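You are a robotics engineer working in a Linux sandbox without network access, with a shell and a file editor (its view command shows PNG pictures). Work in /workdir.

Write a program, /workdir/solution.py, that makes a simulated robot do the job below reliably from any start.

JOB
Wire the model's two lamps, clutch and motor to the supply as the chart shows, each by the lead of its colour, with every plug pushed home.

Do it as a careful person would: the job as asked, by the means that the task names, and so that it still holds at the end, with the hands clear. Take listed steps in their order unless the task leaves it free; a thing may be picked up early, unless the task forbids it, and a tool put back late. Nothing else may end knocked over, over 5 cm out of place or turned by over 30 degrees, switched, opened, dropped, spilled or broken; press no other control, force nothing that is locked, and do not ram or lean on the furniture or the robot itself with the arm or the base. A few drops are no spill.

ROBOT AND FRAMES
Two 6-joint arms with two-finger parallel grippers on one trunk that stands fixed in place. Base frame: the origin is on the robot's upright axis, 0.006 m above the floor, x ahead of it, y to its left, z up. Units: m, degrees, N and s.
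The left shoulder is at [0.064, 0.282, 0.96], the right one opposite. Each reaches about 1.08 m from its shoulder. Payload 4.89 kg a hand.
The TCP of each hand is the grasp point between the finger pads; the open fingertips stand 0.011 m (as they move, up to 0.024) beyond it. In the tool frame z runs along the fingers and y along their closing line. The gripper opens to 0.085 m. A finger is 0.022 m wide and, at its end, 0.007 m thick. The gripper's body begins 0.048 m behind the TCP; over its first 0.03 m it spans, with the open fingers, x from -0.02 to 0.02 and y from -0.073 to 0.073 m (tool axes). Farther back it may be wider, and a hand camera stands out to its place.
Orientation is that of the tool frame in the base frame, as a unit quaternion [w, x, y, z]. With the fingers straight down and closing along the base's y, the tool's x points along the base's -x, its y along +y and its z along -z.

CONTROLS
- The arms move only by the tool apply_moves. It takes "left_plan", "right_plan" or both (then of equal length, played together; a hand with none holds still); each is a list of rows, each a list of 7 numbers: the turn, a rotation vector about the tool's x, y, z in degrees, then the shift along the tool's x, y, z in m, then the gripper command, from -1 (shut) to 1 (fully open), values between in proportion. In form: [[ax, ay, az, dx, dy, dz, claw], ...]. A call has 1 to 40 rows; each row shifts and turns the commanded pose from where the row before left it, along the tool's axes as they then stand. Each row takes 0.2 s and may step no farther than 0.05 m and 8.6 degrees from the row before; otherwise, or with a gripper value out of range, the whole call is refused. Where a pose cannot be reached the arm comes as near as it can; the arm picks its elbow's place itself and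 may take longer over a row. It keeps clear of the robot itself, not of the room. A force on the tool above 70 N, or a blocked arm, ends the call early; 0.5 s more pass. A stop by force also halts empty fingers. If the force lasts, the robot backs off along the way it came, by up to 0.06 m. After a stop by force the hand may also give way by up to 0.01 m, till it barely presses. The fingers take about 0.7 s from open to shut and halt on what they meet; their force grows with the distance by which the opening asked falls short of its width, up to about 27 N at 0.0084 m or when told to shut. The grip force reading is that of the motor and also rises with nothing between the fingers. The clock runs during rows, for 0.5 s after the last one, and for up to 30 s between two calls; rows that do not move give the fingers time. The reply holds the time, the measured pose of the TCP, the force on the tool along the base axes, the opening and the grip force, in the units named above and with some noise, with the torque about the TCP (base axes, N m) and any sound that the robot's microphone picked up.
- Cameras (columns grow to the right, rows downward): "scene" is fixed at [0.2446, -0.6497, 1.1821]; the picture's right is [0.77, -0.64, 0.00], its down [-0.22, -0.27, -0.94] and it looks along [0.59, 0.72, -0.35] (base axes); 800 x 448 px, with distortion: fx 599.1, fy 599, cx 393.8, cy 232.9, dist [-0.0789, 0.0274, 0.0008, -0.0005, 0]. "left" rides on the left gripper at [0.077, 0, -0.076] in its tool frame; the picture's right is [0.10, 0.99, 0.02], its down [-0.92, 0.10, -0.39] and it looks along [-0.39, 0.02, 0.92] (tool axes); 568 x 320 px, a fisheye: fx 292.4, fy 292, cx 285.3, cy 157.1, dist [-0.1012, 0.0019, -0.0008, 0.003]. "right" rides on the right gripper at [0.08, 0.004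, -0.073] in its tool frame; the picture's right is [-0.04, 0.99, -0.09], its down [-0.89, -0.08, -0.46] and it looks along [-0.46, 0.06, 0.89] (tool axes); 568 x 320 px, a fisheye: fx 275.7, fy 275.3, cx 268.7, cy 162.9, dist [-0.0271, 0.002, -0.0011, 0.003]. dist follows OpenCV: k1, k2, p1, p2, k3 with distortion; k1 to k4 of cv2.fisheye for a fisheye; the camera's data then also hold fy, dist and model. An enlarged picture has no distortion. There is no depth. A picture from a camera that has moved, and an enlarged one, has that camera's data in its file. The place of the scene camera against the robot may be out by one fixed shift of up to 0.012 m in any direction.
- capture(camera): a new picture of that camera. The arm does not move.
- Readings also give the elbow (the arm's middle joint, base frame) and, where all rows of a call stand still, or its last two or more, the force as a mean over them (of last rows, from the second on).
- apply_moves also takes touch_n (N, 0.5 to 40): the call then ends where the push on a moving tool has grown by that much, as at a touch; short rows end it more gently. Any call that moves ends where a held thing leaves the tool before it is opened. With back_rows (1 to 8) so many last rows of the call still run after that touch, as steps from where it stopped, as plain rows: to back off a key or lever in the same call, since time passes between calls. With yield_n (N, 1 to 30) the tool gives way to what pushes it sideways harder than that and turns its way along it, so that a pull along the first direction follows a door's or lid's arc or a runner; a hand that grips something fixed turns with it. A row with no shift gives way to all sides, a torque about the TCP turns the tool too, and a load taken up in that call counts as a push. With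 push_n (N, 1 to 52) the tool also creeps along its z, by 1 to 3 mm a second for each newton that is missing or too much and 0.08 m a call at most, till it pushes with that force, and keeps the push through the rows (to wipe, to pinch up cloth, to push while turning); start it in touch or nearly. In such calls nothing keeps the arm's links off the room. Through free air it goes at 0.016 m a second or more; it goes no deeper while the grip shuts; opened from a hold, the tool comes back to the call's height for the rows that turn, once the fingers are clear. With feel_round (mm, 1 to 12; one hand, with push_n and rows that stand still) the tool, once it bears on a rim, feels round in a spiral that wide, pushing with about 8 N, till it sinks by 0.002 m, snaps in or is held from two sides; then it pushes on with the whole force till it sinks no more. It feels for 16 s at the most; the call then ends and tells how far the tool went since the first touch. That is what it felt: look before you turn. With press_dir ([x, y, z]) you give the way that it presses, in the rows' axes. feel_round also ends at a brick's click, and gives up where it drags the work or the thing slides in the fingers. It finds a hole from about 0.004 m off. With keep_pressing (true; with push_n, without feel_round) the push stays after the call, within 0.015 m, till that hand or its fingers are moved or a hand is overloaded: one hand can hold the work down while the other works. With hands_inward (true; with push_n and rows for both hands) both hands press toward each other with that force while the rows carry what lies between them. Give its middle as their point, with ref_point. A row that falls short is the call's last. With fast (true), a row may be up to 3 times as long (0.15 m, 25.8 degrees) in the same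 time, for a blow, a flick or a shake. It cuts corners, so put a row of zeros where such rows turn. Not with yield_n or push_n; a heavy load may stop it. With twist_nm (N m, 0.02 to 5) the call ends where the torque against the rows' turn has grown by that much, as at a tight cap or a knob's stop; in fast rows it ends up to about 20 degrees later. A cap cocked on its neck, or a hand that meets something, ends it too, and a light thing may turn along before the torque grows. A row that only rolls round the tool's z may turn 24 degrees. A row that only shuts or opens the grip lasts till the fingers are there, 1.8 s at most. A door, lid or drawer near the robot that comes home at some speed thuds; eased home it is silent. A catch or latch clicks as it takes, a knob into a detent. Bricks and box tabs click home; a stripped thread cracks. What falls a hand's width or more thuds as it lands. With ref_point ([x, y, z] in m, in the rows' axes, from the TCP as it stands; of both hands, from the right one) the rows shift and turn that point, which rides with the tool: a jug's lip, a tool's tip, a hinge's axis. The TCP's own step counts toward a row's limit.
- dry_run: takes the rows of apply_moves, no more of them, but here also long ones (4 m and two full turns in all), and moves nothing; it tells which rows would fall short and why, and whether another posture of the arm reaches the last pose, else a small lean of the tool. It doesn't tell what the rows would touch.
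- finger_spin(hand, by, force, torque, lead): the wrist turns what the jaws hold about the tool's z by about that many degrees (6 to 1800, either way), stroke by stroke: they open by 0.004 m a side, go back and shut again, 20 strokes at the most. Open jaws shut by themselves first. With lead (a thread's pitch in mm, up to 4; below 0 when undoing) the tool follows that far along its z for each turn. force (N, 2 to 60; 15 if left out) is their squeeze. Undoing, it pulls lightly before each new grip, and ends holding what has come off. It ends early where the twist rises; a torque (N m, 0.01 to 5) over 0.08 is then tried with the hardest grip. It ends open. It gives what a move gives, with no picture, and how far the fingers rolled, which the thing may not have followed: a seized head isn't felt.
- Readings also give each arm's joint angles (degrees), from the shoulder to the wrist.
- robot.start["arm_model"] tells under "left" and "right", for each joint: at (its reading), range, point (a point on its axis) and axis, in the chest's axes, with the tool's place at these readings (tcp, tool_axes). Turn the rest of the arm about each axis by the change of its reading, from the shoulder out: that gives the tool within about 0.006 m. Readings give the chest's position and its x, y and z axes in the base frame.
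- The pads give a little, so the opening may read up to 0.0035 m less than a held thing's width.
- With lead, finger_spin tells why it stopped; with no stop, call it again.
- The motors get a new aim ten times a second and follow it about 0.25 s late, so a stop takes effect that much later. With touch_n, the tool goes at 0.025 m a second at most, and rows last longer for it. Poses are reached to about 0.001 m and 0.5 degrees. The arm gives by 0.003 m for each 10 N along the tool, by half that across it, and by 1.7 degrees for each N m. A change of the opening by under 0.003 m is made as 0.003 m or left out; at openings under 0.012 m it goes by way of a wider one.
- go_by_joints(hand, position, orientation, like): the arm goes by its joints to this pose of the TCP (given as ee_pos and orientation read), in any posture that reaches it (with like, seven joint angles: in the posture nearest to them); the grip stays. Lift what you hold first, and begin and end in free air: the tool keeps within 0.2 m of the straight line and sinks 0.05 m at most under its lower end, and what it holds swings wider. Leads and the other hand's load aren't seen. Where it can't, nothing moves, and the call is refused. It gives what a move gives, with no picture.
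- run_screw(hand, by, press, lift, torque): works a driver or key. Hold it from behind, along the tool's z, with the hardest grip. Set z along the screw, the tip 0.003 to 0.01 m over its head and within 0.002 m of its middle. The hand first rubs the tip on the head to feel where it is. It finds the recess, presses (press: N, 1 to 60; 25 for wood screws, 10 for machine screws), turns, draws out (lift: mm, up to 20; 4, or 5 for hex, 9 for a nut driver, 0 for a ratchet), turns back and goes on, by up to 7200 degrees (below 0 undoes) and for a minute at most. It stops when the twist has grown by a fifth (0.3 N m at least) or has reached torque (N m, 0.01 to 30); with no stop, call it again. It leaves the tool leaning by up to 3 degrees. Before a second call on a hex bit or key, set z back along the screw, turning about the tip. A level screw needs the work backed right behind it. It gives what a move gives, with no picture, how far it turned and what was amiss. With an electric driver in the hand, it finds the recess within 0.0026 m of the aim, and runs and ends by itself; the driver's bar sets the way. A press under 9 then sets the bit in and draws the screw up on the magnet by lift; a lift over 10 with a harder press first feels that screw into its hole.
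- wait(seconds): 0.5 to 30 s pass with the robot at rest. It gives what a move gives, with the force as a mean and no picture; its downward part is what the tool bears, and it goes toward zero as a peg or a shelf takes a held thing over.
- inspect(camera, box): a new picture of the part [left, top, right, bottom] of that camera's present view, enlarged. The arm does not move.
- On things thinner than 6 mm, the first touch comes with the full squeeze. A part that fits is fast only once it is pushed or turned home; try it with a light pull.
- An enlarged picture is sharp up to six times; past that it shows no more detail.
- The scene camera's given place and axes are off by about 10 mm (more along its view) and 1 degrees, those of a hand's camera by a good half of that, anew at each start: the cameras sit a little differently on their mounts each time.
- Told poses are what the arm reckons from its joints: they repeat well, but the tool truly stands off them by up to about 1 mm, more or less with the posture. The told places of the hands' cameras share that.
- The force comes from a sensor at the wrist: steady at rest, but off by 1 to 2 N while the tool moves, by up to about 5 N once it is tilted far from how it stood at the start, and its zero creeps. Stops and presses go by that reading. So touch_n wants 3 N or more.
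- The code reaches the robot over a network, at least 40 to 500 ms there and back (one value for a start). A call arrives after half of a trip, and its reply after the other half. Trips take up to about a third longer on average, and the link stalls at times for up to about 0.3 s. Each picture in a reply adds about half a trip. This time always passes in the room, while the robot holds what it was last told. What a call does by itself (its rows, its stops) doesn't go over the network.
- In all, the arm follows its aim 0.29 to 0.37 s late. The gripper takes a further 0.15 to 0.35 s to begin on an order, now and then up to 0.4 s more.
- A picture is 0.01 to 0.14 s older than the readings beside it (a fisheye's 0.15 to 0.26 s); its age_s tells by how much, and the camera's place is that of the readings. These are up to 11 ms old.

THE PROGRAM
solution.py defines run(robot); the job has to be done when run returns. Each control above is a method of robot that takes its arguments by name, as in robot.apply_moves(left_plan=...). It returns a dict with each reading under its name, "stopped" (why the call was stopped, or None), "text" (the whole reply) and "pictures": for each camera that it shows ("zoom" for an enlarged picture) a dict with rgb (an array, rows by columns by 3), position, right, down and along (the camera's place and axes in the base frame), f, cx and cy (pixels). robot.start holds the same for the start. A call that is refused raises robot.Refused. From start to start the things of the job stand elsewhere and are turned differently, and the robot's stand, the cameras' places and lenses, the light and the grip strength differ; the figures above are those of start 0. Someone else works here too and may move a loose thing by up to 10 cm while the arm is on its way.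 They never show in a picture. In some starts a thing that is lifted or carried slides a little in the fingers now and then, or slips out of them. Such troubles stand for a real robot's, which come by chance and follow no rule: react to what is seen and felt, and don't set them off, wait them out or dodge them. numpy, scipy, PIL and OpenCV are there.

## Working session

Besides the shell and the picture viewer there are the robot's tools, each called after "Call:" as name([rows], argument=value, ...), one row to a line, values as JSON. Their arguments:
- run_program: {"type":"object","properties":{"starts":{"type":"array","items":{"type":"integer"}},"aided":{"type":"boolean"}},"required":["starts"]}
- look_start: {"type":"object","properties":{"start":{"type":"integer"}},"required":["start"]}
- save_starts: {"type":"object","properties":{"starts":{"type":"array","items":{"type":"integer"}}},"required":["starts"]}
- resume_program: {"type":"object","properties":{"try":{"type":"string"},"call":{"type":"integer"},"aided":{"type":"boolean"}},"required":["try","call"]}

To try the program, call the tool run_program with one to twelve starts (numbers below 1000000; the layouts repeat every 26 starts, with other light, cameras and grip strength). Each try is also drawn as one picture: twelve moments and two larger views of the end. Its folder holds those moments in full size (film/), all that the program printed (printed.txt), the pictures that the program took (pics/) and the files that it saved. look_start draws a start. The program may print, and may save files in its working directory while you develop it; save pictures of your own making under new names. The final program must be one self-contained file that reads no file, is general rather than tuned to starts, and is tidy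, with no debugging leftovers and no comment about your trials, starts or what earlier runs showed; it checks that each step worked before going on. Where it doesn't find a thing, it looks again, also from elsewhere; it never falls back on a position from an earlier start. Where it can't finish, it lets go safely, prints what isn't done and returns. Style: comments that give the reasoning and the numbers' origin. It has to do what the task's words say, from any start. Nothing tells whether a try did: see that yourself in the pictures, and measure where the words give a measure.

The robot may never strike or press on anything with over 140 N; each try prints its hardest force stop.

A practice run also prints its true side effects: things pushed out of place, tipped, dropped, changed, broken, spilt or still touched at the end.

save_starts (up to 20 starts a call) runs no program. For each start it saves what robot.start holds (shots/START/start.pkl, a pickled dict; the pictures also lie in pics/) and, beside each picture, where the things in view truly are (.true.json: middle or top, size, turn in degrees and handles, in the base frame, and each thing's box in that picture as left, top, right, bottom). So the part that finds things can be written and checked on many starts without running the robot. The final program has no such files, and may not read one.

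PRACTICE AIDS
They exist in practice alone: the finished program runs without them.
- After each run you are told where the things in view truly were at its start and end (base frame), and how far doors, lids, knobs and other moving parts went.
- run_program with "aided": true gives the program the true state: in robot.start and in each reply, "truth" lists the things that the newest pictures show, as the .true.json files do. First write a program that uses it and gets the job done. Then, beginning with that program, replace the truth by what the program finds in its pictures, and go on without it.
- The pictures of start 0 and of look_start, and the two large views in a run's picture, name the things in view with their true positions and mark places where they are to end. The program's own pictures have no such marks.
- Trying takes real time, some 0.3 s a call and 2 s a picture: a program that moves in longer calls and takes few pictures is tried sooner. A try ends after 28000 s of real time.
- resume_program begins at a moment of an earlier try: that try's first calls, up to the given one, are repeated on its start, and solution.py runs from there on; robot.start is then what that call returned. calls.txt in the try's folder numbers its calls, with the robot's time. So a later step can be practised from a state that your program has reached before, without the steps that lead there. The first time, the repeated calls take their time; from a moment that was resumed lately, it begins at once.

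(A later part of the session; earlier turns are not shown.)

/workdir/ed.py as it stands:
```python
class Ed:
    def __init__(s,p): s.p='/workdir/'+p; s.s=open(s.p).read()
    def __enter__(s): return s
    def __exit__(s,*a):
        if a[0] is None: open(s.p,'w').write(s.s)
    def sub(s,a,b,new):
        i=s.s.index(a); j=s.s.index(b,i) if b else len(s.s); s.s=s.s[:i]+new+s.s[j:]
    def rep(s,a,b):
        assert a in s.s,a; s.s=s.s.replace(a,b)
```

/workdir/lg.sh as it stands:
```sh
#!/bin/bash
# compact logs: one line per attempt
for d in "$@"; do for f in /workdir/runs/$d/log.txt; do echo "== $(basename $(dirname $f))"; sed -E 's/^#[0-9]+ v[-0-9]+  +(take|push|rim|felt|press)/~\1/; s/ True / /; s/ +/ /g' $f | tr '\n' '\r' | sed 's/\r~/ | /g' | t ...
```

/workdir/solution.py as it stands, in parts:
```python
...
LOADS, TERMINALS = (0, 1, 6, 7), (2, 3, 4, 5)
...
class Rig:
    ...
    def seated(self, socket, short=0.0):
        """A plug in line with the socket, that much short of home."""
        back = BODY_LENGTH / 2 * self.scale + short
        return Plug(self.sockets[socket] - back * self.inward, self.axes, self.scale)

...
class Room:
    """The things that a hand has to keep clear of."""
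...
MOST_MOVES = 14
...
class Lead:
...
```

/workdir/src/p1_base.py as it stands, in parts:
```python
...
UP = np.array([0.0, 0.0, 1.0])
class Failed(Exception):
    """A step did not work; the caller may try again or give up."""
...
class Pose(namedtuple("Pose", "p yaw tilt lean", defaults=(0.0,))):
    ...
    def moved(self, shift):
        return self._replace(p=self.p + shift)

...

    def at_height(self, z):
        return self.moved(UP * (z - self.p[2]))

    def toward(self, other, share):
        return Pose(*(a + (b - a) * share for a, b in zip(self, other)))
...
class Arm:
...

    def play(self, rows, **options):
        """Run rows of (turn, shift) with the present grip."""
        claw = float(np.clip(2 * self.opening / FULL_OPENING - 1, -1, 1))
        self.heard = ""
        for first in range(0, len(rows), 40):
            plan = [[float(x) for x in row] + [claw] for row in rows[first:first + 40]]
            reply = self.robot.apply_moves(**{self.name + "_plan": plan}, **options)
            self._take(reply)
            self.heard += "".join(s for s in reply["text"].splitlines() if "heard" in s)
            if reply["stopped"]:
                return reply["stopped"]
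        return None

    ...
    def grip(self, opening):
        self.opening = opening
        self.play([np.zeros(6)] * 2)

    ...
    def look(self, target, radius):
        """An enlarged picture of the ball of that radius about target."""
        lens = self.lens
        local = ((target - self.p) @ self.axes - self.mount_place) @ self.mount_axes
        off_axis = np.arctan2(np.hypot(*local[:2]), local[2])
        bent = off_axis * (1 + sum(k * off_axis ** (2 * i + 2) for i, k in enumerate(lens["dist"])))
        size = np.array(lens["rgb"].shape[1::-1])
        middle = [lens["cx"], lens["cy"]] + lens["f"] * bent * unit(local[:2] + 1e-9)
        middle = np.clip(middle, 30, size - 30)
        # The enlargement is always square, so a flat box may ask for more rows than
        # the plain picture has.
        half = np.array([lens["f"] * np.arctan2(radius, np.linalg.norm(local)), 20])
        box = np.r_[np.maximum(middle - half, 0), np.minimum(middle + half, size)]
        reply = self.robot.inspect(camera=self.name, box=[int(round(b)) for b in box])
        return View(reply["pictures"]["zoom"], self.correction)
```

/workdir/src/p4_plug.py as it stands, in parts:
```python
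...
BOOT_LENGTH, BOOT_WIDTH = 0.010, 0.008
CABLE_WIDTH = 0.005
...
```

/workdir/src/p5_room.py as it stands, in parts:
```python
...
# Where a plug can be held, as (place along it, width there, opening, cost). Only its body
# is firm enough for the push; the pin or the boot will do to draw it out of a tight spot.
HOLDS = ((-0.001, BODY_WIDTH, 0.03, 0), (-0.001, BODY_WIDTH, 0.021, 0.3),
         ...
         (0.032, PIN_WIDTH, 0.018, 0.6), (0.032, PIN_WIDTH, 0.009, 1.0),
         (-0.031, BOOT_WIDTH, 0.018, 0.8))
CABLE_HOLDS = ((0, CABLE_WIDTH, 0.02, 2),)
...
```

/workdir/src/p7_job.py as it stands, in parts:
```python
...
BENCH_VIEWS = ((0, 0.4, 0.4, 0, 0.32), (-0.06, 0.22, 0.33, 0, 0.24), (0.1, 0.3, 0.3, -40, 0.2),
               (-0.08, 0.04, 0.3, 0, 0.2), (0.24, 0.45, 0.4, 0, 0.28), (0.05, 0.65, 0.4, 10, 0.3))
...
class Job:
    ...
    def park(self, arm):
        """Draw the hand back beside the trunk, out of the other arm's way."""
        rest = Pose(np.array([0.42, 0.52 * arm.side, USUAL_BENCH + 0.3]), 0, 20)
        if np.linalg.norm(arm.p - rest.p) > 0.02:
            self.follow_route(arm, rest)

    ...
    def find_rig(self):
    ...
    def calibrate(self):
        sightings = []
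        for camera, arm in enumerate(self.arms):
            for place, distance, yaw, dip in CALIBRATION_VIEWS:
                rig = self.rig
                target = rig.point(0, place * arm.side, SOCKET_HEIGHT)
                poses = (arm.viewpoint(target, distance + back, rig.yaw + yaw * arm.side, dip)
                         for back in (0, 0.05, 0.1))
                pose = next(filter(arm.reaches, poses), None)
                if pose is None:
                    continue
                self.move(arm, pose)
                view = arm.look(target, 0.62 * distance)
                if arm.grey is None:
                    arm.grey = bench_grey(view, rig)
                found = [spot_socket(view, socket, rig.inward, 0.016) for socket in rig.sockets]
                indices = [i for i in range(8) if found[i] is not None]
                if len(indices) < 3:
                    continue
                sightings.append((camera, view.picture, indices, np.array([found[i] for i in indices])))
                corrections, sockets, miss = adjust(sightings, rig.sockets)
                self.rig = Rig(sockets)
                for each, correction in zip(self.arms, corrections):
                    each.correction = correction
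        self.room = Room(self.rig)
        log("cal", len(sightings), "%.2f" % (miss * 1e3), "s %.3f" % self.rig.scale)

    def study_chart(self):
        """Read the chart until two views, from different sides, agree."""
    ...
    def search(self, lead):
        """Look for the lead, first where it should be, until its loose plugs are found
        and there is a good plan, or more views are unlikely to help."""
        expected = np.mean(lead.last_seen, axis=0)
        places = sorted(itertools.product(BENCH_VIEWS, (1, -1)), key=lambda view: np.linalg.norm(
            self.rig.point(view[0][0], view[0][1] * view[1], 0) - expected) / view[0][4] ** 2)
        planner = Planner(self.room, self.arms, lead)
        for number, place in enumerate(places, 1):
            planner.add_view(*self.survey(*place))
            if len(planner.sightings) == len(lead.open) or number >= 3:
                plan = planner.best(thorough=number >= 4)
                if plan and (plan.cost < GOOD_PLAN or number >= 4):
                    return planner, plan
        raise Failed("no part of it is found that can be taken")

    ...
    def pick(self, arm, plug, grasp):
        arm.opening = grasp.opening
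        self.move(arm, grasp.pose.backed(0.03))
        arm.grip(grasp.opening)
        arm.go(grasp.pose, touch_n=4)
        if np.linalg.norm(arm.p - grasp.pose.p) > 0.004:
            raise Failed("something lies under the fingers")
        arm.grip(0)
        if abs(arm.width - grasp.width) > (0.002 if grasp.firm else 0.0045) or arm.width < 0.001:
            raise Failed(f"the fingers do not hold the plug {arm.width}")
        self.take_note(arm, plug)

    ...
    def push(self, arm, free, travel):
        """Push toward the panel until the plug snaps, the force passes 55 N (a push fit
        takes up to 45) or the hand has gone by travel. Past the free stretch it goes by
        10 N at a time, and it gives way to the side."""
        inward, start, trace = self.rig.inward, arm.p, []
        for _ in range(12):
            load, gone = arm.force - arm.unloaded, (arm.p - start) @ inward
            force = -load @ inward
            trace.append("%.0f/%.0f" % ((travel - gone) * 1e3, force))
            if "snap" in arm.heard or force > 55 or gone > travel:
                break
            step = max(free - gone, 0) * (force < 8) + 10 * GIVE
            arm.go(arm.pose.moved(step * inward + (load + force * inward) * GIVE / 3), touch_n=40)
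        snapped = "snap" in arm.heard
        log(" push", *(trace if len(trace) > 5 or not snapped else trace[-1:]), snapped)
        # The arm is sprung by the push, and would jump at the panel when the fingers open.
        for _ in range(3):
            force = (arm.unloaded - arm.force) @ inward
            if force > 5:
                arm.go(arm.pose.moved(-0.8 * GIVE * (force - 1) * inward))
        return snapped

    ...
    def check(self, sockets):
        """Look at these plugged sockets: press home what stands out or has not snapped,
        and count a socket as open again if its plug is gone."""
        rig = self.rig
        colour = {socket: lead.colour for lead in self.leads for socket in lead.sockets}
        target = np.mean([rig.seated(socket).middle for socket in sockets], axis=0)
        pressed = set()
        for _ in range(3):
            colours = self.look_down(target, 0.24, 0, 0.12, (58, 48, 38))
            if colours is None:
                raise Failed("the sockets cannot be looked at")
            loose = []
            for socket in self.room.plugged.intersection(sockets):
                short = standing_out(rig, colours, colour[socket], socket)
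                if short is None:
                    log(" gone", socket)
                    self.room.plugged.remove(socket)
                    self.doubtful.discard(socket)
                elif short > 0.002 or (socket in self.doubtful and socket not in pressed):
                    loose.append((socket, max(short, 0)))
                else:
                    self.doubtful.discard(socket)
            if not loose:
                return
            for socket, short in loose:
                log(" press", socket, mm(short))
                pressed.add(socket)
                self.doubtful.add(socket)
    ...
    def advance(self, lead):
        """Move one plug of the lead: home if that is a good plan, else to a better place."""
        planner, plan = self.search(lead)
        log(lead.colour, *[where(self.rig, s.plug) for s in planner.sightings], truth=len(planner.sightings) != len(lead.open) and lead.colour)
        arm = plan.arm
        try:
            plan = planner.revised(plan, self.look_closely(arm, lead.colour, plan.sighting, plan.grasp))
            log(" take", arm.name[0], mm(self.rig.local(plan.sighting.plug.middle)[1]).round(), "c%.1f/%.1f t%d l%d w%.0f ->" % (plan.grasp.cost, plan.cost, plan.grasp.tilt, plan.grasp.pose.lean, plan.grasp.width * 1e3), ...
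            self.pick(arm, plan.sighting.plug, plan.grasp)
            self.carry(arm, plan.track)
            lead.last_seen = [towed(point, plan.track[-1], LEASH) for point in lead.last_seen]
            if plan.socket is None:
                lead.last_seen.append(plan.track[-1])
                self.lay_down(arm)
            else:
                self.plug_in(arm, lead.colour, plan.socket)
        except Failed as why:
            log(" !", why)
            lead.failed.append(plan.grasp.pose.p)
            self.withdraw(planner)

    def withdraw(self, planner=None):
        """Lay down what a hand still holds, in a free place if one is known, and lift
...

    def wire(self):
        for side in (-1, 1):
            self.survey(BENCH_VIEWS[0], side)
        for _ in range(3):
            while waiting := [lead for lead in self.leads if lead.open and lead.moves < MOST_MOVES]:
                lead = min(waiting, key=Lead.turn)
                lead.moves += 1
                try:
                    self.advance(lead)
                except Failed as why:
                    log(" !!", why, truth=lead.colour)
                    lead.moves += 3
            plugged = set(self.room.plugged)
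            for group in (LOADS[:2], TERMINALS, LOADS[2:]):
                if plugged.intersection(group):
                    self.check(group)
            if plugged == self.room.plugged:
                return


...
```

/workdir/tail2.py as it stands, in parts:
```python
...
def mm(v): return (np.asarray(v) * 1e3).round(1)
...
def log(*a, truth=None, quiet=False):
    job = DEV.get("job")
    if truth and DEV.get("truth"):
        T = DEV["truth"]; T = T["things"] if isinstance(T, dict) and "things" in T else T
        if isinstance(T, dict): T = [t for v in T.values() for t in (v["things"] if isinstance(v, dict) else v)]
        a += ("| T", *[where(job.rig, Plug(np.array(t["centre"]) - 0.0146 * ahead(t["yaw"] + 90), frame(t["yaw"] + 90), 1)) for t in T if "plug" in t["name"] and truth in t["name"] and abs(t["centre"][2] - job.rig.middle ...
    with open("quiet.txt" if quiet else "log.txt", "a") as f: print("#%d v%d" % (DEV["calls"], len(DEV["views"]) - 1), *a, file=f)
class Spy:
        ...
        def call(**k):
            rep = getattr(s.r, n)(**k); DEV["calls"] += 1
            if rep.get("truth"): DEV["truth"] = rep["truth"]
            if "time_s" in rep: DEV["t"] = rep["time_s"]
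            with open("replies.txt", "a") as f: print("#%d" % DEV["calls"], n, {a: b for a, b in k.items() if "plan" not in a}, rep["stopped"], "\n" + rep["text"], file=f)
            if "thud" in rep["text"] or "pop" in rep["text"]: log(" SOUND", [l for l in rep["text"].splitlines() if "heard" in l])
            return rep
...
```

View /workdir/start0/pics/000_scene.png

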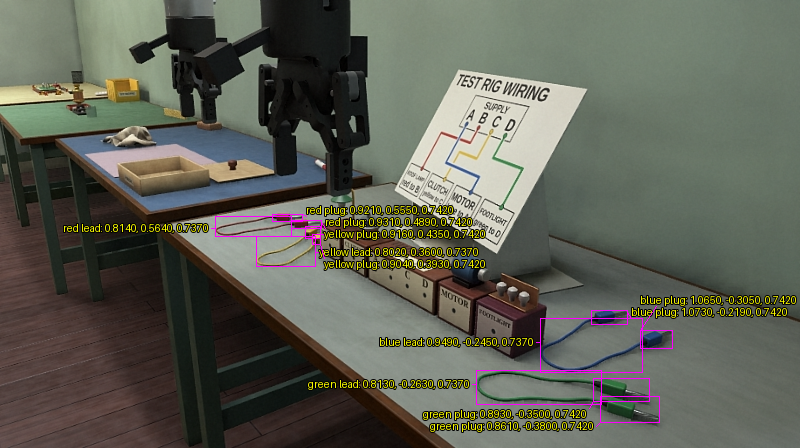

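```bash
cd /workdir && cat > build.sh <<'EOF'
#!/bin/bash
# usage: build.sh [tail files]; without a tail the dev lines (log(...), '# dev') are stripped
cd /workdir
if [ $# -gt 0 ]; then cat src/p*.py "$@" > solution.py
else cat src/p*.py | grep -vE '^\s*log\(|# dev$' > solution.py; fi
python3 -m py_compile solution.py
EOF
python3 - <<'EOF'
from ed import Ed
with Ed('src/p1_base.py') as e:
    e.rep('''    def at_height(self, z):
        return self.moved(UP * (z - self.p[2]))

''','')
    e.rep('''    def play(self, rows, **options):''','''    def call(self, control, **arguments):
        try:
            return getattr(self.robot, control)(**arguments)
        except self.robot.Refused as refusal:
            raise Failed(f"the robot refused: {refusal}") from refusal

    def play(self, rows, **options):''')
    e.rep('''self.robot.apply_moves(**{self.name + "_plan": plan}, **options)''','''self.call("apply_moves", **{self.name + "_plan": plan}, **options)''')
    e.rep('''self.robot.inspect(camera=self.name, box''','''self.call("inspect", camera=self.name, box''')
with Ed('src/p7_job.py') as e:
    e.rep('''        sightings = []
        for camera, arm in enumerate(self.arms):''','''        """Look at the sockets from many sides with both cameras. That places the sockets,
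        and each camera on its hand, much better than the cameras' told places would."""
        sightings, miss = [], np.inf
        for camera, arm in enumerate(self.arms):''')
    e.rep('''        self.room = Room(self.rig)
        log("cal"''','''        # A socket's centre is found to about 0.2 mm; far more means a false row.
        if miss > 0.001:
            raise Failed("the sockets could not be measured")
        self.room = Room(self.rig)
        log("cal"''')
    e.rep('''f"the fingers do not hold the plug {arm.width}")''','''"the fingers do not hold the plug")''')
    e.rep('''        arm.grip(0)
''','''        arm.grip(0)
        log(" width", mm(arm.width), quiet=abs(arm.width - grasp.width) < 0.002)
''')
    e.rep('''        inward, start, trace = self.rig.inward, arm.p, []
''','''        inward, start = self.rig.inward, arm.p
        trace = []  # dev
''')
    e.rep('''((travel - gone) * 1e3, force))
''','''((travel - gone) * 1e3, force))  # dev
''')
    e.rep('''        colour = {socket: lead.colour for lead in self.leads for socket in lead.sockets}
''','''        leads = {socket: lead for lead in self.leads for socket in lead.sockets}
''')
    e.rep('''colour[socket], socket)''','''leads[socket].colour, socket)''')
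    e.rep('''                    self.doubtful.discard(socket)
                elif short''','''                    self.doubtful.discard(socket)
                    leads[socket].last_seen = [rig.seated(socket, 0.05).middle]
                elif short''')
    e.rep('''            log(" !", why)
''','''            log(" !", why)
            print(f"The {lead.colour} lead: {why}.")
''')
    e.sub('''    def wire(self):''',None,'''    def attempt(self, step, *arguments):
        """Whether a step worked; if not, the hands are left empty and off the bench."""
        try:
            step(*arguments)
        except Failed as why:
            log(" !!", why)
            print(f"A step failed: {why}.")
            self.withdraw()
            return False
        return True

    def wire(self):
        """Plug in all leads, then look at all sockets, since a later move may have drawn
        a plug out again; what is found open is done anew."""
        for side in (-1, 1):
            self.attempt(self.survey, BENCH_VIEWS[0], side)
        for _ in range(3):
            while waiting := [lead for lead in self.leads if lead.open and lead.moves < MOST_MOVES]:
                lead = min(waiting, key=Lead.turn)
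                lead.moves += 1
                if not self.attempt(self.advance, lead):
                    lead.moves += 3
            plugged = set(self.room.plugged)
            for group in (LOADS[:2], TERMINALS, LOADS[2:]):
                if plugged.intersection(group):
                    self.attempt(self.check, group)
            if plugged == self.room.plugged and not self.doubtful:
                return

    def stand_clear(self):
        with contextlib.suppress(Failed):
            self.withdraw()
        for arm in self.arms:
            with contextlib.suppress(Failed):
                self.park(arm)

    def report(self):
        plugged = self.room.plugged if self.room else set()
        faults = [f"{name} has no plug" if socket not in plugged else f"the plug in {name} may not be home"
                  for socket, name in enumerate(SOCKETS) if socket not in plugged - self.doubtful]
        print("Not done: " + "; ".join(faults) + "." if faults else "All eight plugs are home.")


def run(robot):
    job = Job(robot)
    try:
        job.find_rig()
        job.calibrate()
        job.study_chart()
        job.wire()
    except Failed as why:
        print(f"Giving up: {why}.")
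    finally:
        job.stand_clear()
        job.report()
''')
    e.rep('''raise Failed("no part of it is found that can be taken")''','''raise Failed(f"no part of the {lead.colour} lead is found that can be taken")''')
EOF
./build.sh && python3 -m pyflakes solution.py 2>&1 | head; ./build.sh tail2.py
```

```text
python3.13: No module named pyflakes
```

```bash
cd /workdir && ./build.sh tail2.py && grep -n "def attempt\|def report\|def call" solution.py
```

```text
206:    def call(self, control, **arguments):
1446:    def attempt(self, step, *arguments):
1482:    def report(self):
1521:        def call(**k):
```

Call:
run_program(starts=[108,110,113,114,115,116])

```text
start 108: the program ran to its end; ended at 512 s after 218 calls; force stops 0; side effects: none; picture: runs/016_start108/film.png
truly, at the start (base frame, m): red lead middle [0.861, 0.337, 0.748]; red plug middle [0.988, 0.301, 0.753], turned -112.0 degrees; red plug middle [0.957, 0.274, 0.753], turned -111.0 degrees; yellow lead middle [0.794, 0.224, 0.749]; yellow plug middle [0.917, 0.222, 0.753], turned -96.0 degrees; yellow plug middle [0.867, 0.293, 0.753], turned -13.0 degrees; blue lead middle [0.618, -0.491, 0.748]; blue plug middle [0.696, -0.381, 0.753], turned -55.0 degrees; blue plug middle [0.761, -0.524, 0.753], turned -89.0 degrees; green lead middle [0.726, -0.471, 0.748]; green plug middle [0.84, -0.421, 0.753], turned -78.0 degrees; green plug middle [0.85, -0.468, 0.753], turned -78.0 degrees
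truly, at the end (base frame, m): red lead middle [0.698, 0.016, 0.77]; red plug middle [0.789, -0.089, 0.775], turned -92.0 degrees; red plug middle [0.798, 0.111, 0.775], turned -92.0 degrees; yellow lead middle [0.675, -0.046, 0.761]; yellow plug middle [0.793, 0.027, 0.775], turned -92.0 degrees; yellow plug middle [0.787, -0.133, 0.775], turned -92.0 degrees; blue lead middle [0.698, -0.143, 0.765]; blue plug middle [0.782, -0.249, 0.775], turned -93.0 degrees; blue plug middle [0.791, -0.044, 0.775], turned -92.0 degrees; green lead middle [0.684, -0.249, 0.762]; green plug middle [0.778, -0.333, 0.775], turned -93.0 degrees; green plug middle [0.785, -0.178, 0.775], turned -92.0 degrees
All eight plugs are home.
home 8 t 512.4

start 110: the program ran to its end; ended at 701 s after 256 calls; force stops 0; side effects: none; picture: runs/016_start110/film.png
truly, at the start (base frame, m): red lead middle [0.858, 0.403, 0.751]; red plug middle [0.962, 0.493, 0.756], turned -56.0 degrees; red plug middle [0.975, 0.409, 0.756], turned -61.0 degrees; yellow lead middle [0.756, 0.243, 0.751]; yellow plug middle [0.746, 0.355, 0.756], turned -31.0 degrees; yellow plug middle [0.851, 0.346, 0.756], turned -46.0 degrees; blue lead middle [0.848, -0.297, 0.751]; blue plug middle [0.941, -0.229, 0.756], turned -69.0 degrees; blue plug middle [0.98, -0.276, 0.756], turned -77.0 degrees; green lead middle [0.697, -0.397, 0.751]; green plug middle [0.811, -0.463, 0.756], turned -129.0 degrees; green plug middle [0.78, -0.466, 0.756], turned -107.0 degrees; wiring chart middle [1.037, 0.122, 0.915], turned -100.0 degrees
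truly, at the end (base frame, m): red lead middle [0.718, 0.125, 0.774]; red plug middle [0.799, 0.231, 0.777], turned -91.0 degrees; red plug middle [0.794, 0.032, 0.777], turned -91.0 degrees; yellow lead middle [0.702, 0.064, 0.765]; yellow plug middle [0.793, -0.013, 0.777], turned -92.0 degrees; yellow plug middle [0.798, 0.147, 0.777], turned -91.0 degrees; blue lead middle [0.716, -0.015, 0.772]; blue plug middle [0.796, 0.076, 0.777], turned -92.0 degrees; blue plug middle [0.79, -0.128, 0.777], turned -92.0 degrees; green lead middle [0.691, -0.131, 0.763]; green plug middle [0.787, -0.212, 0.777], turned -92.0 degrees; green plug middle [0.792, -0.057, 0.777], turned -92.0 degrees
The green lead: the fingers do not hold the plug.
All eight plugs are home.
home 8 t 700.9

start 113: the program ran to its end; ended at 620 s after 252 calls; force stops 0; side effects: none; picture: runs/016_start113/film.png
truly, at the start (base frame, m): red lead middle [0.805, 0.478, 0.751]; red plug middle [0.899, 0.553, 0.756], turned -82.0 degrees; red plug middle [0.946, 0.466, 0.756], turned -84.0 degrees; yellow lead middle [0.791, 0.391, 0.751]; yellow plug middle [0.909, 0.439, 0.756], turned -83.0 degrees; yellow plug middle [0.913, 0.329, 0.756], turned -112.0 degrees; blue lead middle [0.752, -0.27, 0.751]; blue plug middle [0.871, -0.238, 0.756], turned -69.0 degrees; blue plug middle [0.873, -0.297, 0.756], turned -96.0 degrees; green lead middle [0.912, -0.489, 0.751]; green plug middle [0.971, -0.38, 0.756], turned -60.0 degrees; green plug middle [1.045, -0.454, 0.756], turned -45.0 degrees
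truly, at the end (base frame, m): red lead middle [0.731, 0.155, 0.773]; red plug middle [0.787, 0.274, 0.778], turned -80.0 degrees; red plug middle [0.82, 0.078, 0.778], turned 99.0 degrees; yellow lead middle [0.724, 0.086, 0.767]; yellow plug middle [0.801, 0.191, 0.778], turned -80.0 degrees; yellow plug middle [0.826, 0.032, 0.778], turned -80.0 degrees; blue lead middle [0.734, 0.004, 0.772]; blue plug middle [0.846, -0.081, 0.778], turned -81.0 degrees; blue plug middle [0.811, 0.123, 0.778], turned -80.0 degrees; green lead middle [0.747, -0.101, 0.768]; green plug middle [0.86, -0.164, 0.778], turned -81.0 degrees; green plug middle [0.834, -0.014, 0.778], turned -80.0 degrees
All eight plugs are home.
home 8 t 619.8

start 114: the program ran to its end; ended at 573 s after 231 calls; force stops 0; side effects: none; picture: runs/016_start114/film.png
truly, at the start (base frame, m): red lead middle [0.665, 0.779, 0.752]; red plug middle [0.763, 0.688, 0.757], turned -140.0 degrees; red plug middle [0.697, 0.671, 0.757], turned -160.0 degrees; yellow lead middle [0.763, 0.567, 0.752]; yellow plug middle [0.861, 0.651, 0.757], turned -66.0 degrees; yellow plug middle [0.877, 0.573, 0.757], turned -35.0 degrees; blue lead middle [0.717, -0.098, 0.752]; blue plug middle [0.737, 0.023, 0.757], turned -15.0 degrees; blue plug middle [0.781, -0.004, 0.757], turned -50.0 degrees; green lead middle [0.865, -0.177, 0.752]; green plug middle [0.883, -0.058, 0.757], turned -7.0 degrees; green plug middle [0.953, -0.092, 0.757], turned -19.0 degrees; wiring chart middle [1.025, 0.365, 0.929], turned -76.0 degrees
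truly, at the end (base frame, m): red lead middle [0.705, 0.345, 0.773]; red plug middle [0.801, 0.268, 0.778], turned -79.0 degrees; red plug middle [0.762, 0.464, 0.778], turned -78.0 degrees; yellow lead middle [0.709, 0.279, 0.77]; yellow plug middle [0.778, 0.382, 0.778], turned -78.0 degrees; yellow plug middle [0.81, 0.226, 0.778], turned -78.0 degrees; blue lead middle [0.722, 0.191, 0.773]; blue plug middle [0.833, 0.112, 0.778], turned -79.0 degrees; blue plug middle [0.791, 0.31, 0.778], turned -78.0 degrees; green lead middle [0.743, 0.089, 0.768]; green plug middle [0.849, 0.029, 0.778], turned -79.0 degrees; green plug middle [0.818, 0.183, 0.778], turned -79.0 degrees
All eight plugs are home.
home 8 t 572.5

start 115: the program ran to its end; ended at 652 s after 230 calls; force stops 0; side effects: none; picture: runs/016_start115/film.png
truly, at the start (base frame, m): red lead middle [0.844, 0.621, 0.736]; red plug middle [0.966, 0.59, 0.74], turned -119.0 degrees; red plug middle [0.942, 0.548, 0.74], turned -119.0 degrees; yellow lead middle [0.719, 0.589, 0.735]; yellow plug middle [0.851, 0.607, 0.74], turned -101.0 degrees; yellow plug middle [0.825, 0.529, 0.74], turned -88.0 degrees; blue lead middle [0.752, -0.037, 0.735]; blue plug middle [0.874, -0.075, 0.74], turned -107.0 degrees; blue plug middle [0.838, -0.124, 0.74], turned -124.0 degrees; green lead middle [0.851, -0.237, 0.735]; green plug middle [0.944, -0.146, 0.74], turned -63.0 degrees; green plug middle [0.988, -0.267, 0.74], turned -91.0 degrees
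truly, at the end (base frame, m): red lead middle [0.722, 0.336, 0.757]; red plug middle [0.82, 0.257, 0.761], turned -80.0 degrees; red plug middle [0.785, 0.453, 0.761], turned -79.0 degrees; yellow lead middle [0.727, 0.267, 0.753]; yellow plug middle [0.799, 0.371, 0.761], turned -79.0 degrees; yellow plug middle [0.828, 0.213, 0.761], turned -79.0 degrees; blue lead middle [0.737, 0.183, 0.755]; blue plug middle [0.85, 0.1, 0.761], turned -80.0 degrees; blue plug middle [0.812, 0.302, 0.761], turned -79.0 degrees; green lead middle [0.753, 0.077, 0.749]; green plug middle [0.864, 0.017, 0.761], turned -80.0 degrees; green plug middle [0.837, 0.168, 0.761], turned -80.0 degrees
All eight plugs are home.
home 8 t 651.7

start 116: the program ran to its end; ended at 663 s after 255 calls; force stops 0; side effects: none; picture: runs/016_start116/film.png
truly, at the start (base frame, m): red lead middle [0.861, 0.529, 0.744]; red plug middle [0.972, 0.479, 0.749], turned -139.0 degrees; red plug middle [0.916, 0.402, 0.749], turned -140.0 degrees; yellow lead middle [0.818, 0.251, 0.744]; yellow plug middle [0.875, 0.353, 0.749], turned -30.0 degrees; yellow plug middle [0.944, 0.297, 0.749], turned -59.0 degrees; blue lead middle [0.911, -0.297, 0.744]; blue plug middle [1.039, -0.239, 0.749], turned -98.0 degrees; blue plug middle [1.015, -0.379, 0.749], turned -112.0 degrees; green lead middle [0.702, -0.324, 0.744]; green plug middle [0.811, -0.393, 0.749], turned -140.0 degrees; green plug middle [0.778, -0.408, 0.749], turned -115.0 degrees
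truly, at the end (base frame, m): red lead middle [0.799, 0.14, 0.763]; red plug middle [0.865, 0.027, 0.771], turned -103.0 degrees; red plug middle [0.908, 0.222, 0.771], turned -102.0 degrees; yellow lead middle [0.772, 0.091, 0.766]; yellow plug middle [0.856, -0.016, 0.771], turned -103.0 degrees; yellow plug middle [0.89, 0.14, 0.771], turned -102.0 degrees; blue lead middle [0.78, -0.008, 0.768]; blue plug middle [0.875, 0.071, 0.77], turned -102.0 degrees; blue plug middle [0.831, -0.129, 0.771], turned -103.0 degrees; green lead middle [0.749, -0.101, 0.764]; green plug middle [0.845, -0.06, 0.771], turned -102.0 degrees; green plug middle [0.813, -0.211, 0.771], turned -103.0 degrees
All eight plugs are home.
home 8 t 663.4
```

```bash
cd /workdir && ./lg.sh '016_*' | cut -c1-230; grep -h stands runs/016_*/quiet.txt | awk '{printf "%s ", $NF}'
```

```text
== 016_start108
#28 v-1 cal 12 0.10 s 0.997
#42 v2 blue (-92,-284,8,38d) (-23,-416,8,4d) | take r -283.0 c0.0/0.7 t20 l0 w15 -> 6 | push 1/14 True
#62 v6 blue (-87,-392,8,-49d) | take r -391.0 c0.3/0.9 t20 l0 w15 -> 2 | push 1/20 True
#84 v10 yellow (56,393,8,79d) (98,339,8,-2d) | take l 339.0 c0.0/0.9 t20 l0 w15 -> 1 | rim 0.0 | felt [18.8 0.4 -0. ] | push 3/15 True
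#104 v14 yellow (-122,263,8,111d) | take l 264.0 c0.0/0.7 t20 l0 w15 -> 4 | rim 1.5 | felt [18.9 0.4 0.5] | push 1/19 True
#126 v18 red (135,397,8,-19d) (165,425,8,-20d) | take l 397.0 c0.2/1.1 t20 l0 w15 -> 0 | push 2/13 True
#145 v22 red (-12,404,8,28d) | take l 404.0 c0.0/0.8 t20 l0 w15 -> 3 | rim 0.8 | felt [17.7 0.4 0.2] | push 2/19 True
#168 v26 green (53,-311,8,4d) (59,-358,8,5d) | take r -310.0 c0.8/1.6 t14 l12 w15 -> 7 | push -0/22 True
#190 v30 green (-31,-365,8,-23d) | take r -364.0 c0.0/0.7 t20 l0 w15 -> 5 | push 1/16 True
== 016_start110
#28 v-1 cal 12 0.12 s 0.990
#41 v2 yellow (-66,331,8,61d) (37,328,8,47d) | take l 327.0 c1.0/1.8 t14 l-12 w15 -> 1 | push 2/15 True
#61 v6 yellow (-89,334,8,38d) | take l 334.0 c0.0/0.7 t20 l0 w15 -> 4 | push 2/14 True
#86 v13 green (-15,-472,8,-15d) (19,-464,8,-37d) | take r -471.0 c0.8/4.2 t20 l0 w8 -> [ -75. -160.]
#92 v14 width 2.9
#92 v14 ! the fingers do not hold the plug
#103 v18 green (-15,-473,8,-14d) (19,-464,8,-37d) | take r -472.0 c0.8/4.6 t20 l0 w15 -> 5 | push 2/12 True
#122 v22 green (-138,-196,8,-94d) | take r -195.0 c0.0/0.7 t20 l0 w15 -> 7 | rim 1.9 | felt [18.3 0.3 -0.1] | push 2/18 True
#150 v29 blue (141,-241,8,23d) (181,-284,8,15d) | take r -284.0 c0.0/3.6 t20 l0 w15 -> [ -75. -520.]
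#163 v31 blue (-70,-524,8,-35d) (5,-403,8,4d) | take r -523.0 c0.0/0.7 t20 l0 w15 -> 6 | push 3/16 True
#183 v35 blue (-129,-263,8,-72d) | take r -263.0 c0.0/0.7 t20 l0 w15 -> 2 | push 2/14 True
#205 v39 red (142,480,8,36d) (156,397,8,31d) | take l 480.0 c0.0/0.9 t20 l0 w15 -> 0 | rim 2.4 | felt [19.9 -0.4 -0.8] | push 3/12 True
#225 v43 red (-86,285,8,81d) | take l 286.0 c0.0/0.7 t20 l0 w15 -> 3 | rim 2.4 | felt [18.7 -0.4 -1.1] | push 2/19 True
== 016_start113
#28 v-1 cal 12 0.08 s 1.027
#42 v2 blue (-16,-299,8,11d) (-23,-351,8,-16d) | take r -300.0 c0.0/0.8 t20 l0 w16 -> 6 | rim 3.4 | felt [19.4 -0.2 -0.6] | push 1/18 True
#63 v6 blue (-68,-337,8,-48d) | take r -337.0 c0.0/0.8 t20 l0 w16 -> 2 | push 2/16 True
#83 v10 green (60,-459,8,21d) (122,-547,8,36d) | take r -459.0 c0.0/0.9 t20 l0 w16 -> 7 | push 1/19 True
#104 v14 green (-30,-458,8,-21d) | take r -457.0 c0.0/0.8 t20 l0 w16 -> 5 | push 2/15 True
#125 v18 red (174,386,8,-3d) (141,479,8,-2d) | take l 479.0 c0.0/0.9 t20 l0 w16 -> 0 | push 1/17 True
#151 v25 red (113,380,8,33d) | take l 380.0 c1.3/5.2 t20 l0 w6 -> [-75. 400.]
#164 v27 red (-62,409,8,43d) | take l 409.0 c0.0/0.7 t20 l0 w16 -> 3 | push 1/15 True
#191 v34 yellow (131,364,8,11d) (132,260,8,-15d) | take l 364.0 c0.0/3.5 t20 l0 w16 -> [-75. 520.]
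#204 v36 yellow (-69,523,8,35d) (19,370,8,-19d) | take l 522.0 c0.0/0.7 t20 l0 w16 -> 1 | push 2/11 True
#224 v40 yellow (-118,263,8,78d) | take l 263.0 c0.0/0.6 t20 l0 w16 -> 4 | push 2/17 True
== 016_start114
#28 v-1 cal 12 0.09 s 0.958
#41 v2 blue (-88,-248,8,29d) (-119,-218,8,64d) | take l -219.0 c0.3/1.1 t20 l0 w15 -> 6 | rim 1.2 | felt [16.8 0. -0.2] | push 2/20 True
#63 v6 blue (-68,-236,8,-63d) | take l -236.0 c0.0/0.9 t20 l0 w15 -> 2 | rim 1.6 | felt [18.8 0.1 -0.7] | push 3/15 True
#84 v10 green (11,-327,8,72d) (69,-373,8,60d) | take r -328.0 c0.0/0.9 t20 l0 w15 -> 7 | push 2/16 True
#104 v14 green (-56,-358,8,-21d) | take r -358.0 c0.0/0.8 t20 l0 w15 -> 5 | rim 2.1 | felt [19.3 -0.6 -0.2] | push 2/11 True
#125 v18 red (-25,450,8,-81d) (38,453,8,-61d) | take l 451.0 c0.0/0.7 t20 l0 w15 -> 0 | push 2/14 True
#145 v22 red (-77,404,8,50d) | take l 403.0 c0.0/0.7 t20 l0 w15 -> 3 | rim 1.4 | felt [17.4 -0. -0.3] | push 2/19 True
#173 v29 yellow (121,382,8,13d) (124,297,8,44d) | take l 382.0 c0.0/3.5 t20 l0 w15 -> [-75. 520.]
#186 v31 yellow (-68,523,8,30d) (-0,397,8,36d) | take l 522.0 c0.0/0.7 t20 l0 w15 -> 1 | rim 0.3 | felt [17.8 -0. 0.3] | push 2/12 True
#206 v35 yellow (-136,245,8,133d) | take l 245.0 c0.0/0.6 t20 l0 w15 -> 4 | push 3/17 True
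== 016_start115
#28 v-1 cal 12 0.11 s 1.012
#42 v2 blue (-23,-307,8,-28d) (-65,-345,8,-45d) | take r -308.0 c0.2/1.1 t27 l0 w16 -> 6 | push 1/12 True
#61 v6 blue (-71,-346,8,-51d) | take l -347.0 c0.0/1.0 t20 l0 w16 -> 2 | push 2/17 True
#82 v10 green (33,-401,8,17d) (54,-522,8,-12d) | take r -400.0 c0.0/0.9 t20 l0 w16 -> 7 | push 1/16 True
#102 v14 green (-57,-435,8,-47d) | take r -435.0 c0.0/0.8 t20 l0 w16 -> 5 | push 1/16 True
#123 v18 red (191,333,8,-39d) (160,296,8,-39d) | take l 296.0 c0.0/0.9 t20 l0 w16 -> 0 | rim 3.1 | felt [19.8 0.2 0.3] | push 1/17 True
#145 v22 red (39,390,8,-1d) | take l 390.0 c0.7/1.5 t20 l0 w16 -> 3 | rim 2.9 | felt [22.4 -0.1 -1.7] | push 2/11 True
#171 v29 yellow (77,364,8,-2d) (45,286,8,6d) | take l 364.0 c0.0/3.5 t20 l0 w16 -> [-75. 560.]
#184 v31 yellow (-72,562,8,35d) (-8,381,8,-13d) | take l 562.0 c0.0/0.7 t20 l0 w16 -> 1 | rim 2.5 | felt [19.2 0.2 -0. ] | push 2/17 True
#205 v35 yellow (-126,263,8,98d) | take l 265.0 c0.0/0.6 t20 l0 w16 -> 4 | rim 2.2 | felt [21.7 0.1 -0.2] | push 2/12 True
== 016_start116
#28 v-1 cal 12 0.11 s 0.993
#47 v5 yellow (-65,329,8,73d) (8,294,8,44d) | take l 327.0 c0.0/3.6 t20 l0 w15 -> [-75. 600.]
#60 v7 red (-43,409,8,-38d) (-5,496,8,-37d) | take l 409.0 c0.0/0.9 t20 l0 w15 -> 0 | rim 1.2 | felt [18.2 -0.5 -0. ] | push 2/22 True
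#83 v12 red (-41,471,8,28d) | take l 469.0 c0.0/0.9 t20 l0 w15 -> 3 | push 2/16 True
#103 v16 green (-7,-419,8,-13d) (24,-391,8,-38d) | take r -418.0 c0.0/0.7 t20 l0 w15 -> 7 | push 2/13 True
#122 v20 green (-89,-321,8,-79d) | take r -321.0 c0.0/0.7 t20 l0 w15 -> 5 | push 3/9 True
#142 v24 yellow (-110,402,8,-47d) (-74,602,8,27d) | take l 403.0 c0.0/0.8 t20 l0 w15 -> 1 | push 3/17 True
#162 v28 yellow (-130,370,8,85d) | take l 368.0 c0.0/0.8 t20 l0 w15 -> 4 | push 3/20 True
#190 v35 blue (218,-340,8,-9d) (211,-202,8,4d) | take r -339.0 c0.0/3.6 t20 l0 w15 -> [ -75. -480.]
#203 v37 blue (-69,-482,8,-32d) (27,-360,8,-21d) | take r -480.0 c0.0/0.7 t20 l0 w15 -> 6 | rim 2.4 | felt [18.3 0.4 -0.5] | push 1/15 True
#225 v41 blue (-116,-252,8,-112d) | take r -252.0 c0.0/0.7 t20 l0 w15 -> 2 | push 2/23 True
-0.1 0.9 0.3 -0.2 -0.0 0.3 0.5 -0.2 0.6 -0.3 -0.0 0.2 -0.1 0.1 -0.4 -0.8 -0.8 -0.1 0.9 -0.6 1.0 -0.0 -0.8 -0.5 -0.6 0.1 0.7 0.3 0.2 0.3 -0.3 0.0 -1.4 0.5 -0.1 0.4 0.8 -0.9 -0.7 -0.2 -1.1 -0.7 -0.3 -0.6 -0.2 0.7 -0.4 -0.1 
```

View /workdir/runs/016_start110/film.png

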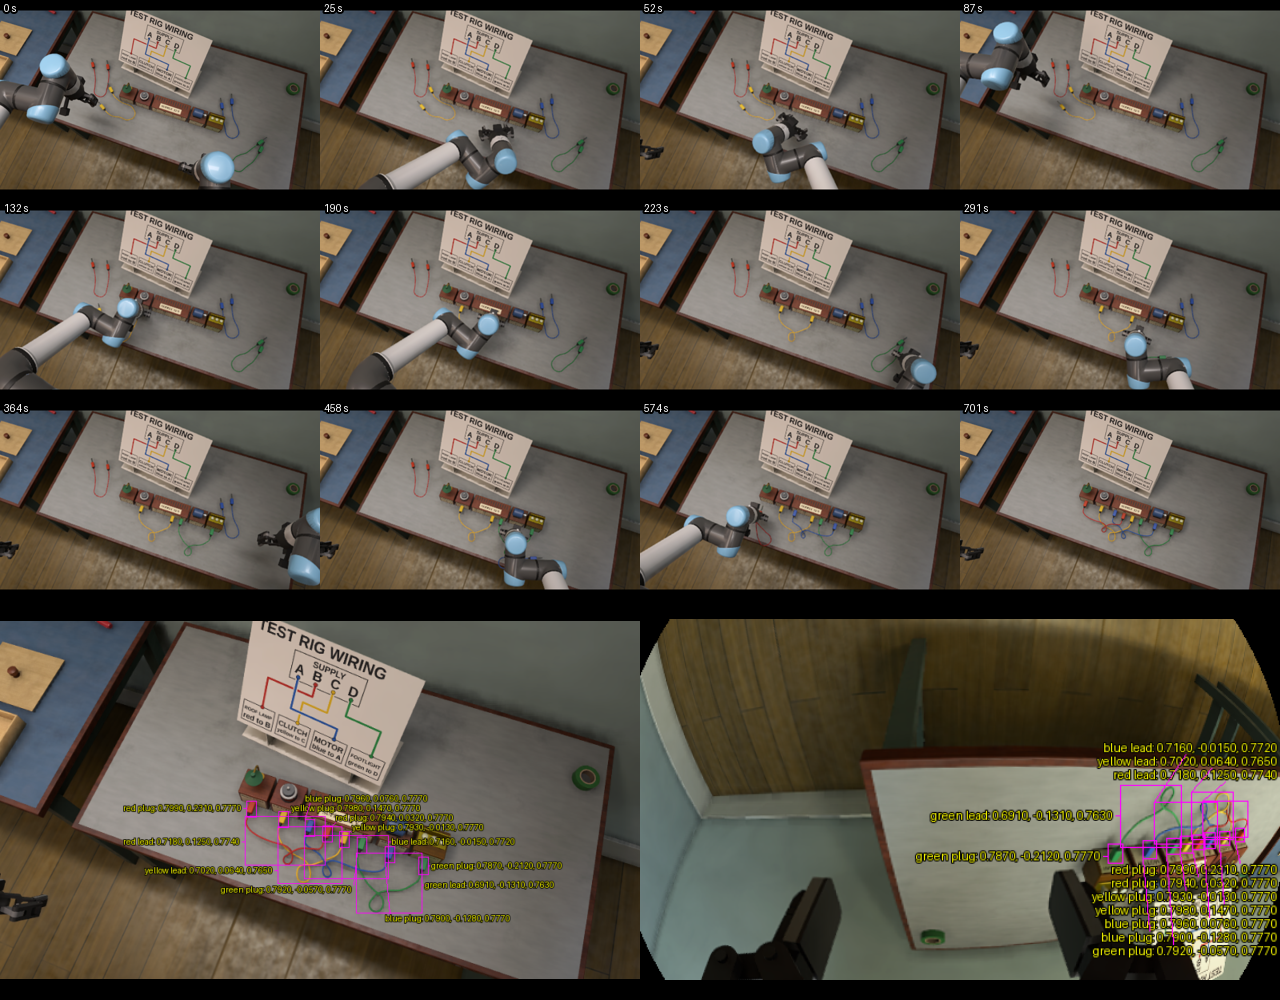

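```bash
cd /workdir && python3 - <<'EOF'
from ed import Ed
with Ed('src/p5_room.py') as e:
    e.rep('(-0.031, BOOT_WIDTH, 0.018, 0.8))','(-0.031, CABLE_WIDTH, 0.018, 0.8))')
    e.rep("the pin or the boot will do","the pin or the cable's end will do")
EOF
cat > lx.sh <<'EOF'
#!/bin/bash
# only the unusual lines of the logs
for d in "$@"; do for f in /workdir/runs/$d/log.txt; do echo "== $(basename $(dirname $f)) takes $(grep -c take $f) rims $(grep -c ' rim' $f) out $(grep -h stands $(dirname $f)/quiet.txt | tail -8 | awk '{if($NF>m)m=$NF} END{print m}')"; grep -vE '^#[0-9]+ v[-0-9]+ +(cal 1[012] 0.[012]|red|green|blue|yellow|take .*w1[456] ->|rim|felt \[ ?[12][0-9]|push [-0-9/]+ True)' $f | cut -c1-200; done; done
EOF
chmod +x lx.sh; ./build.sh tail2.py
```

```text
(no output)
```

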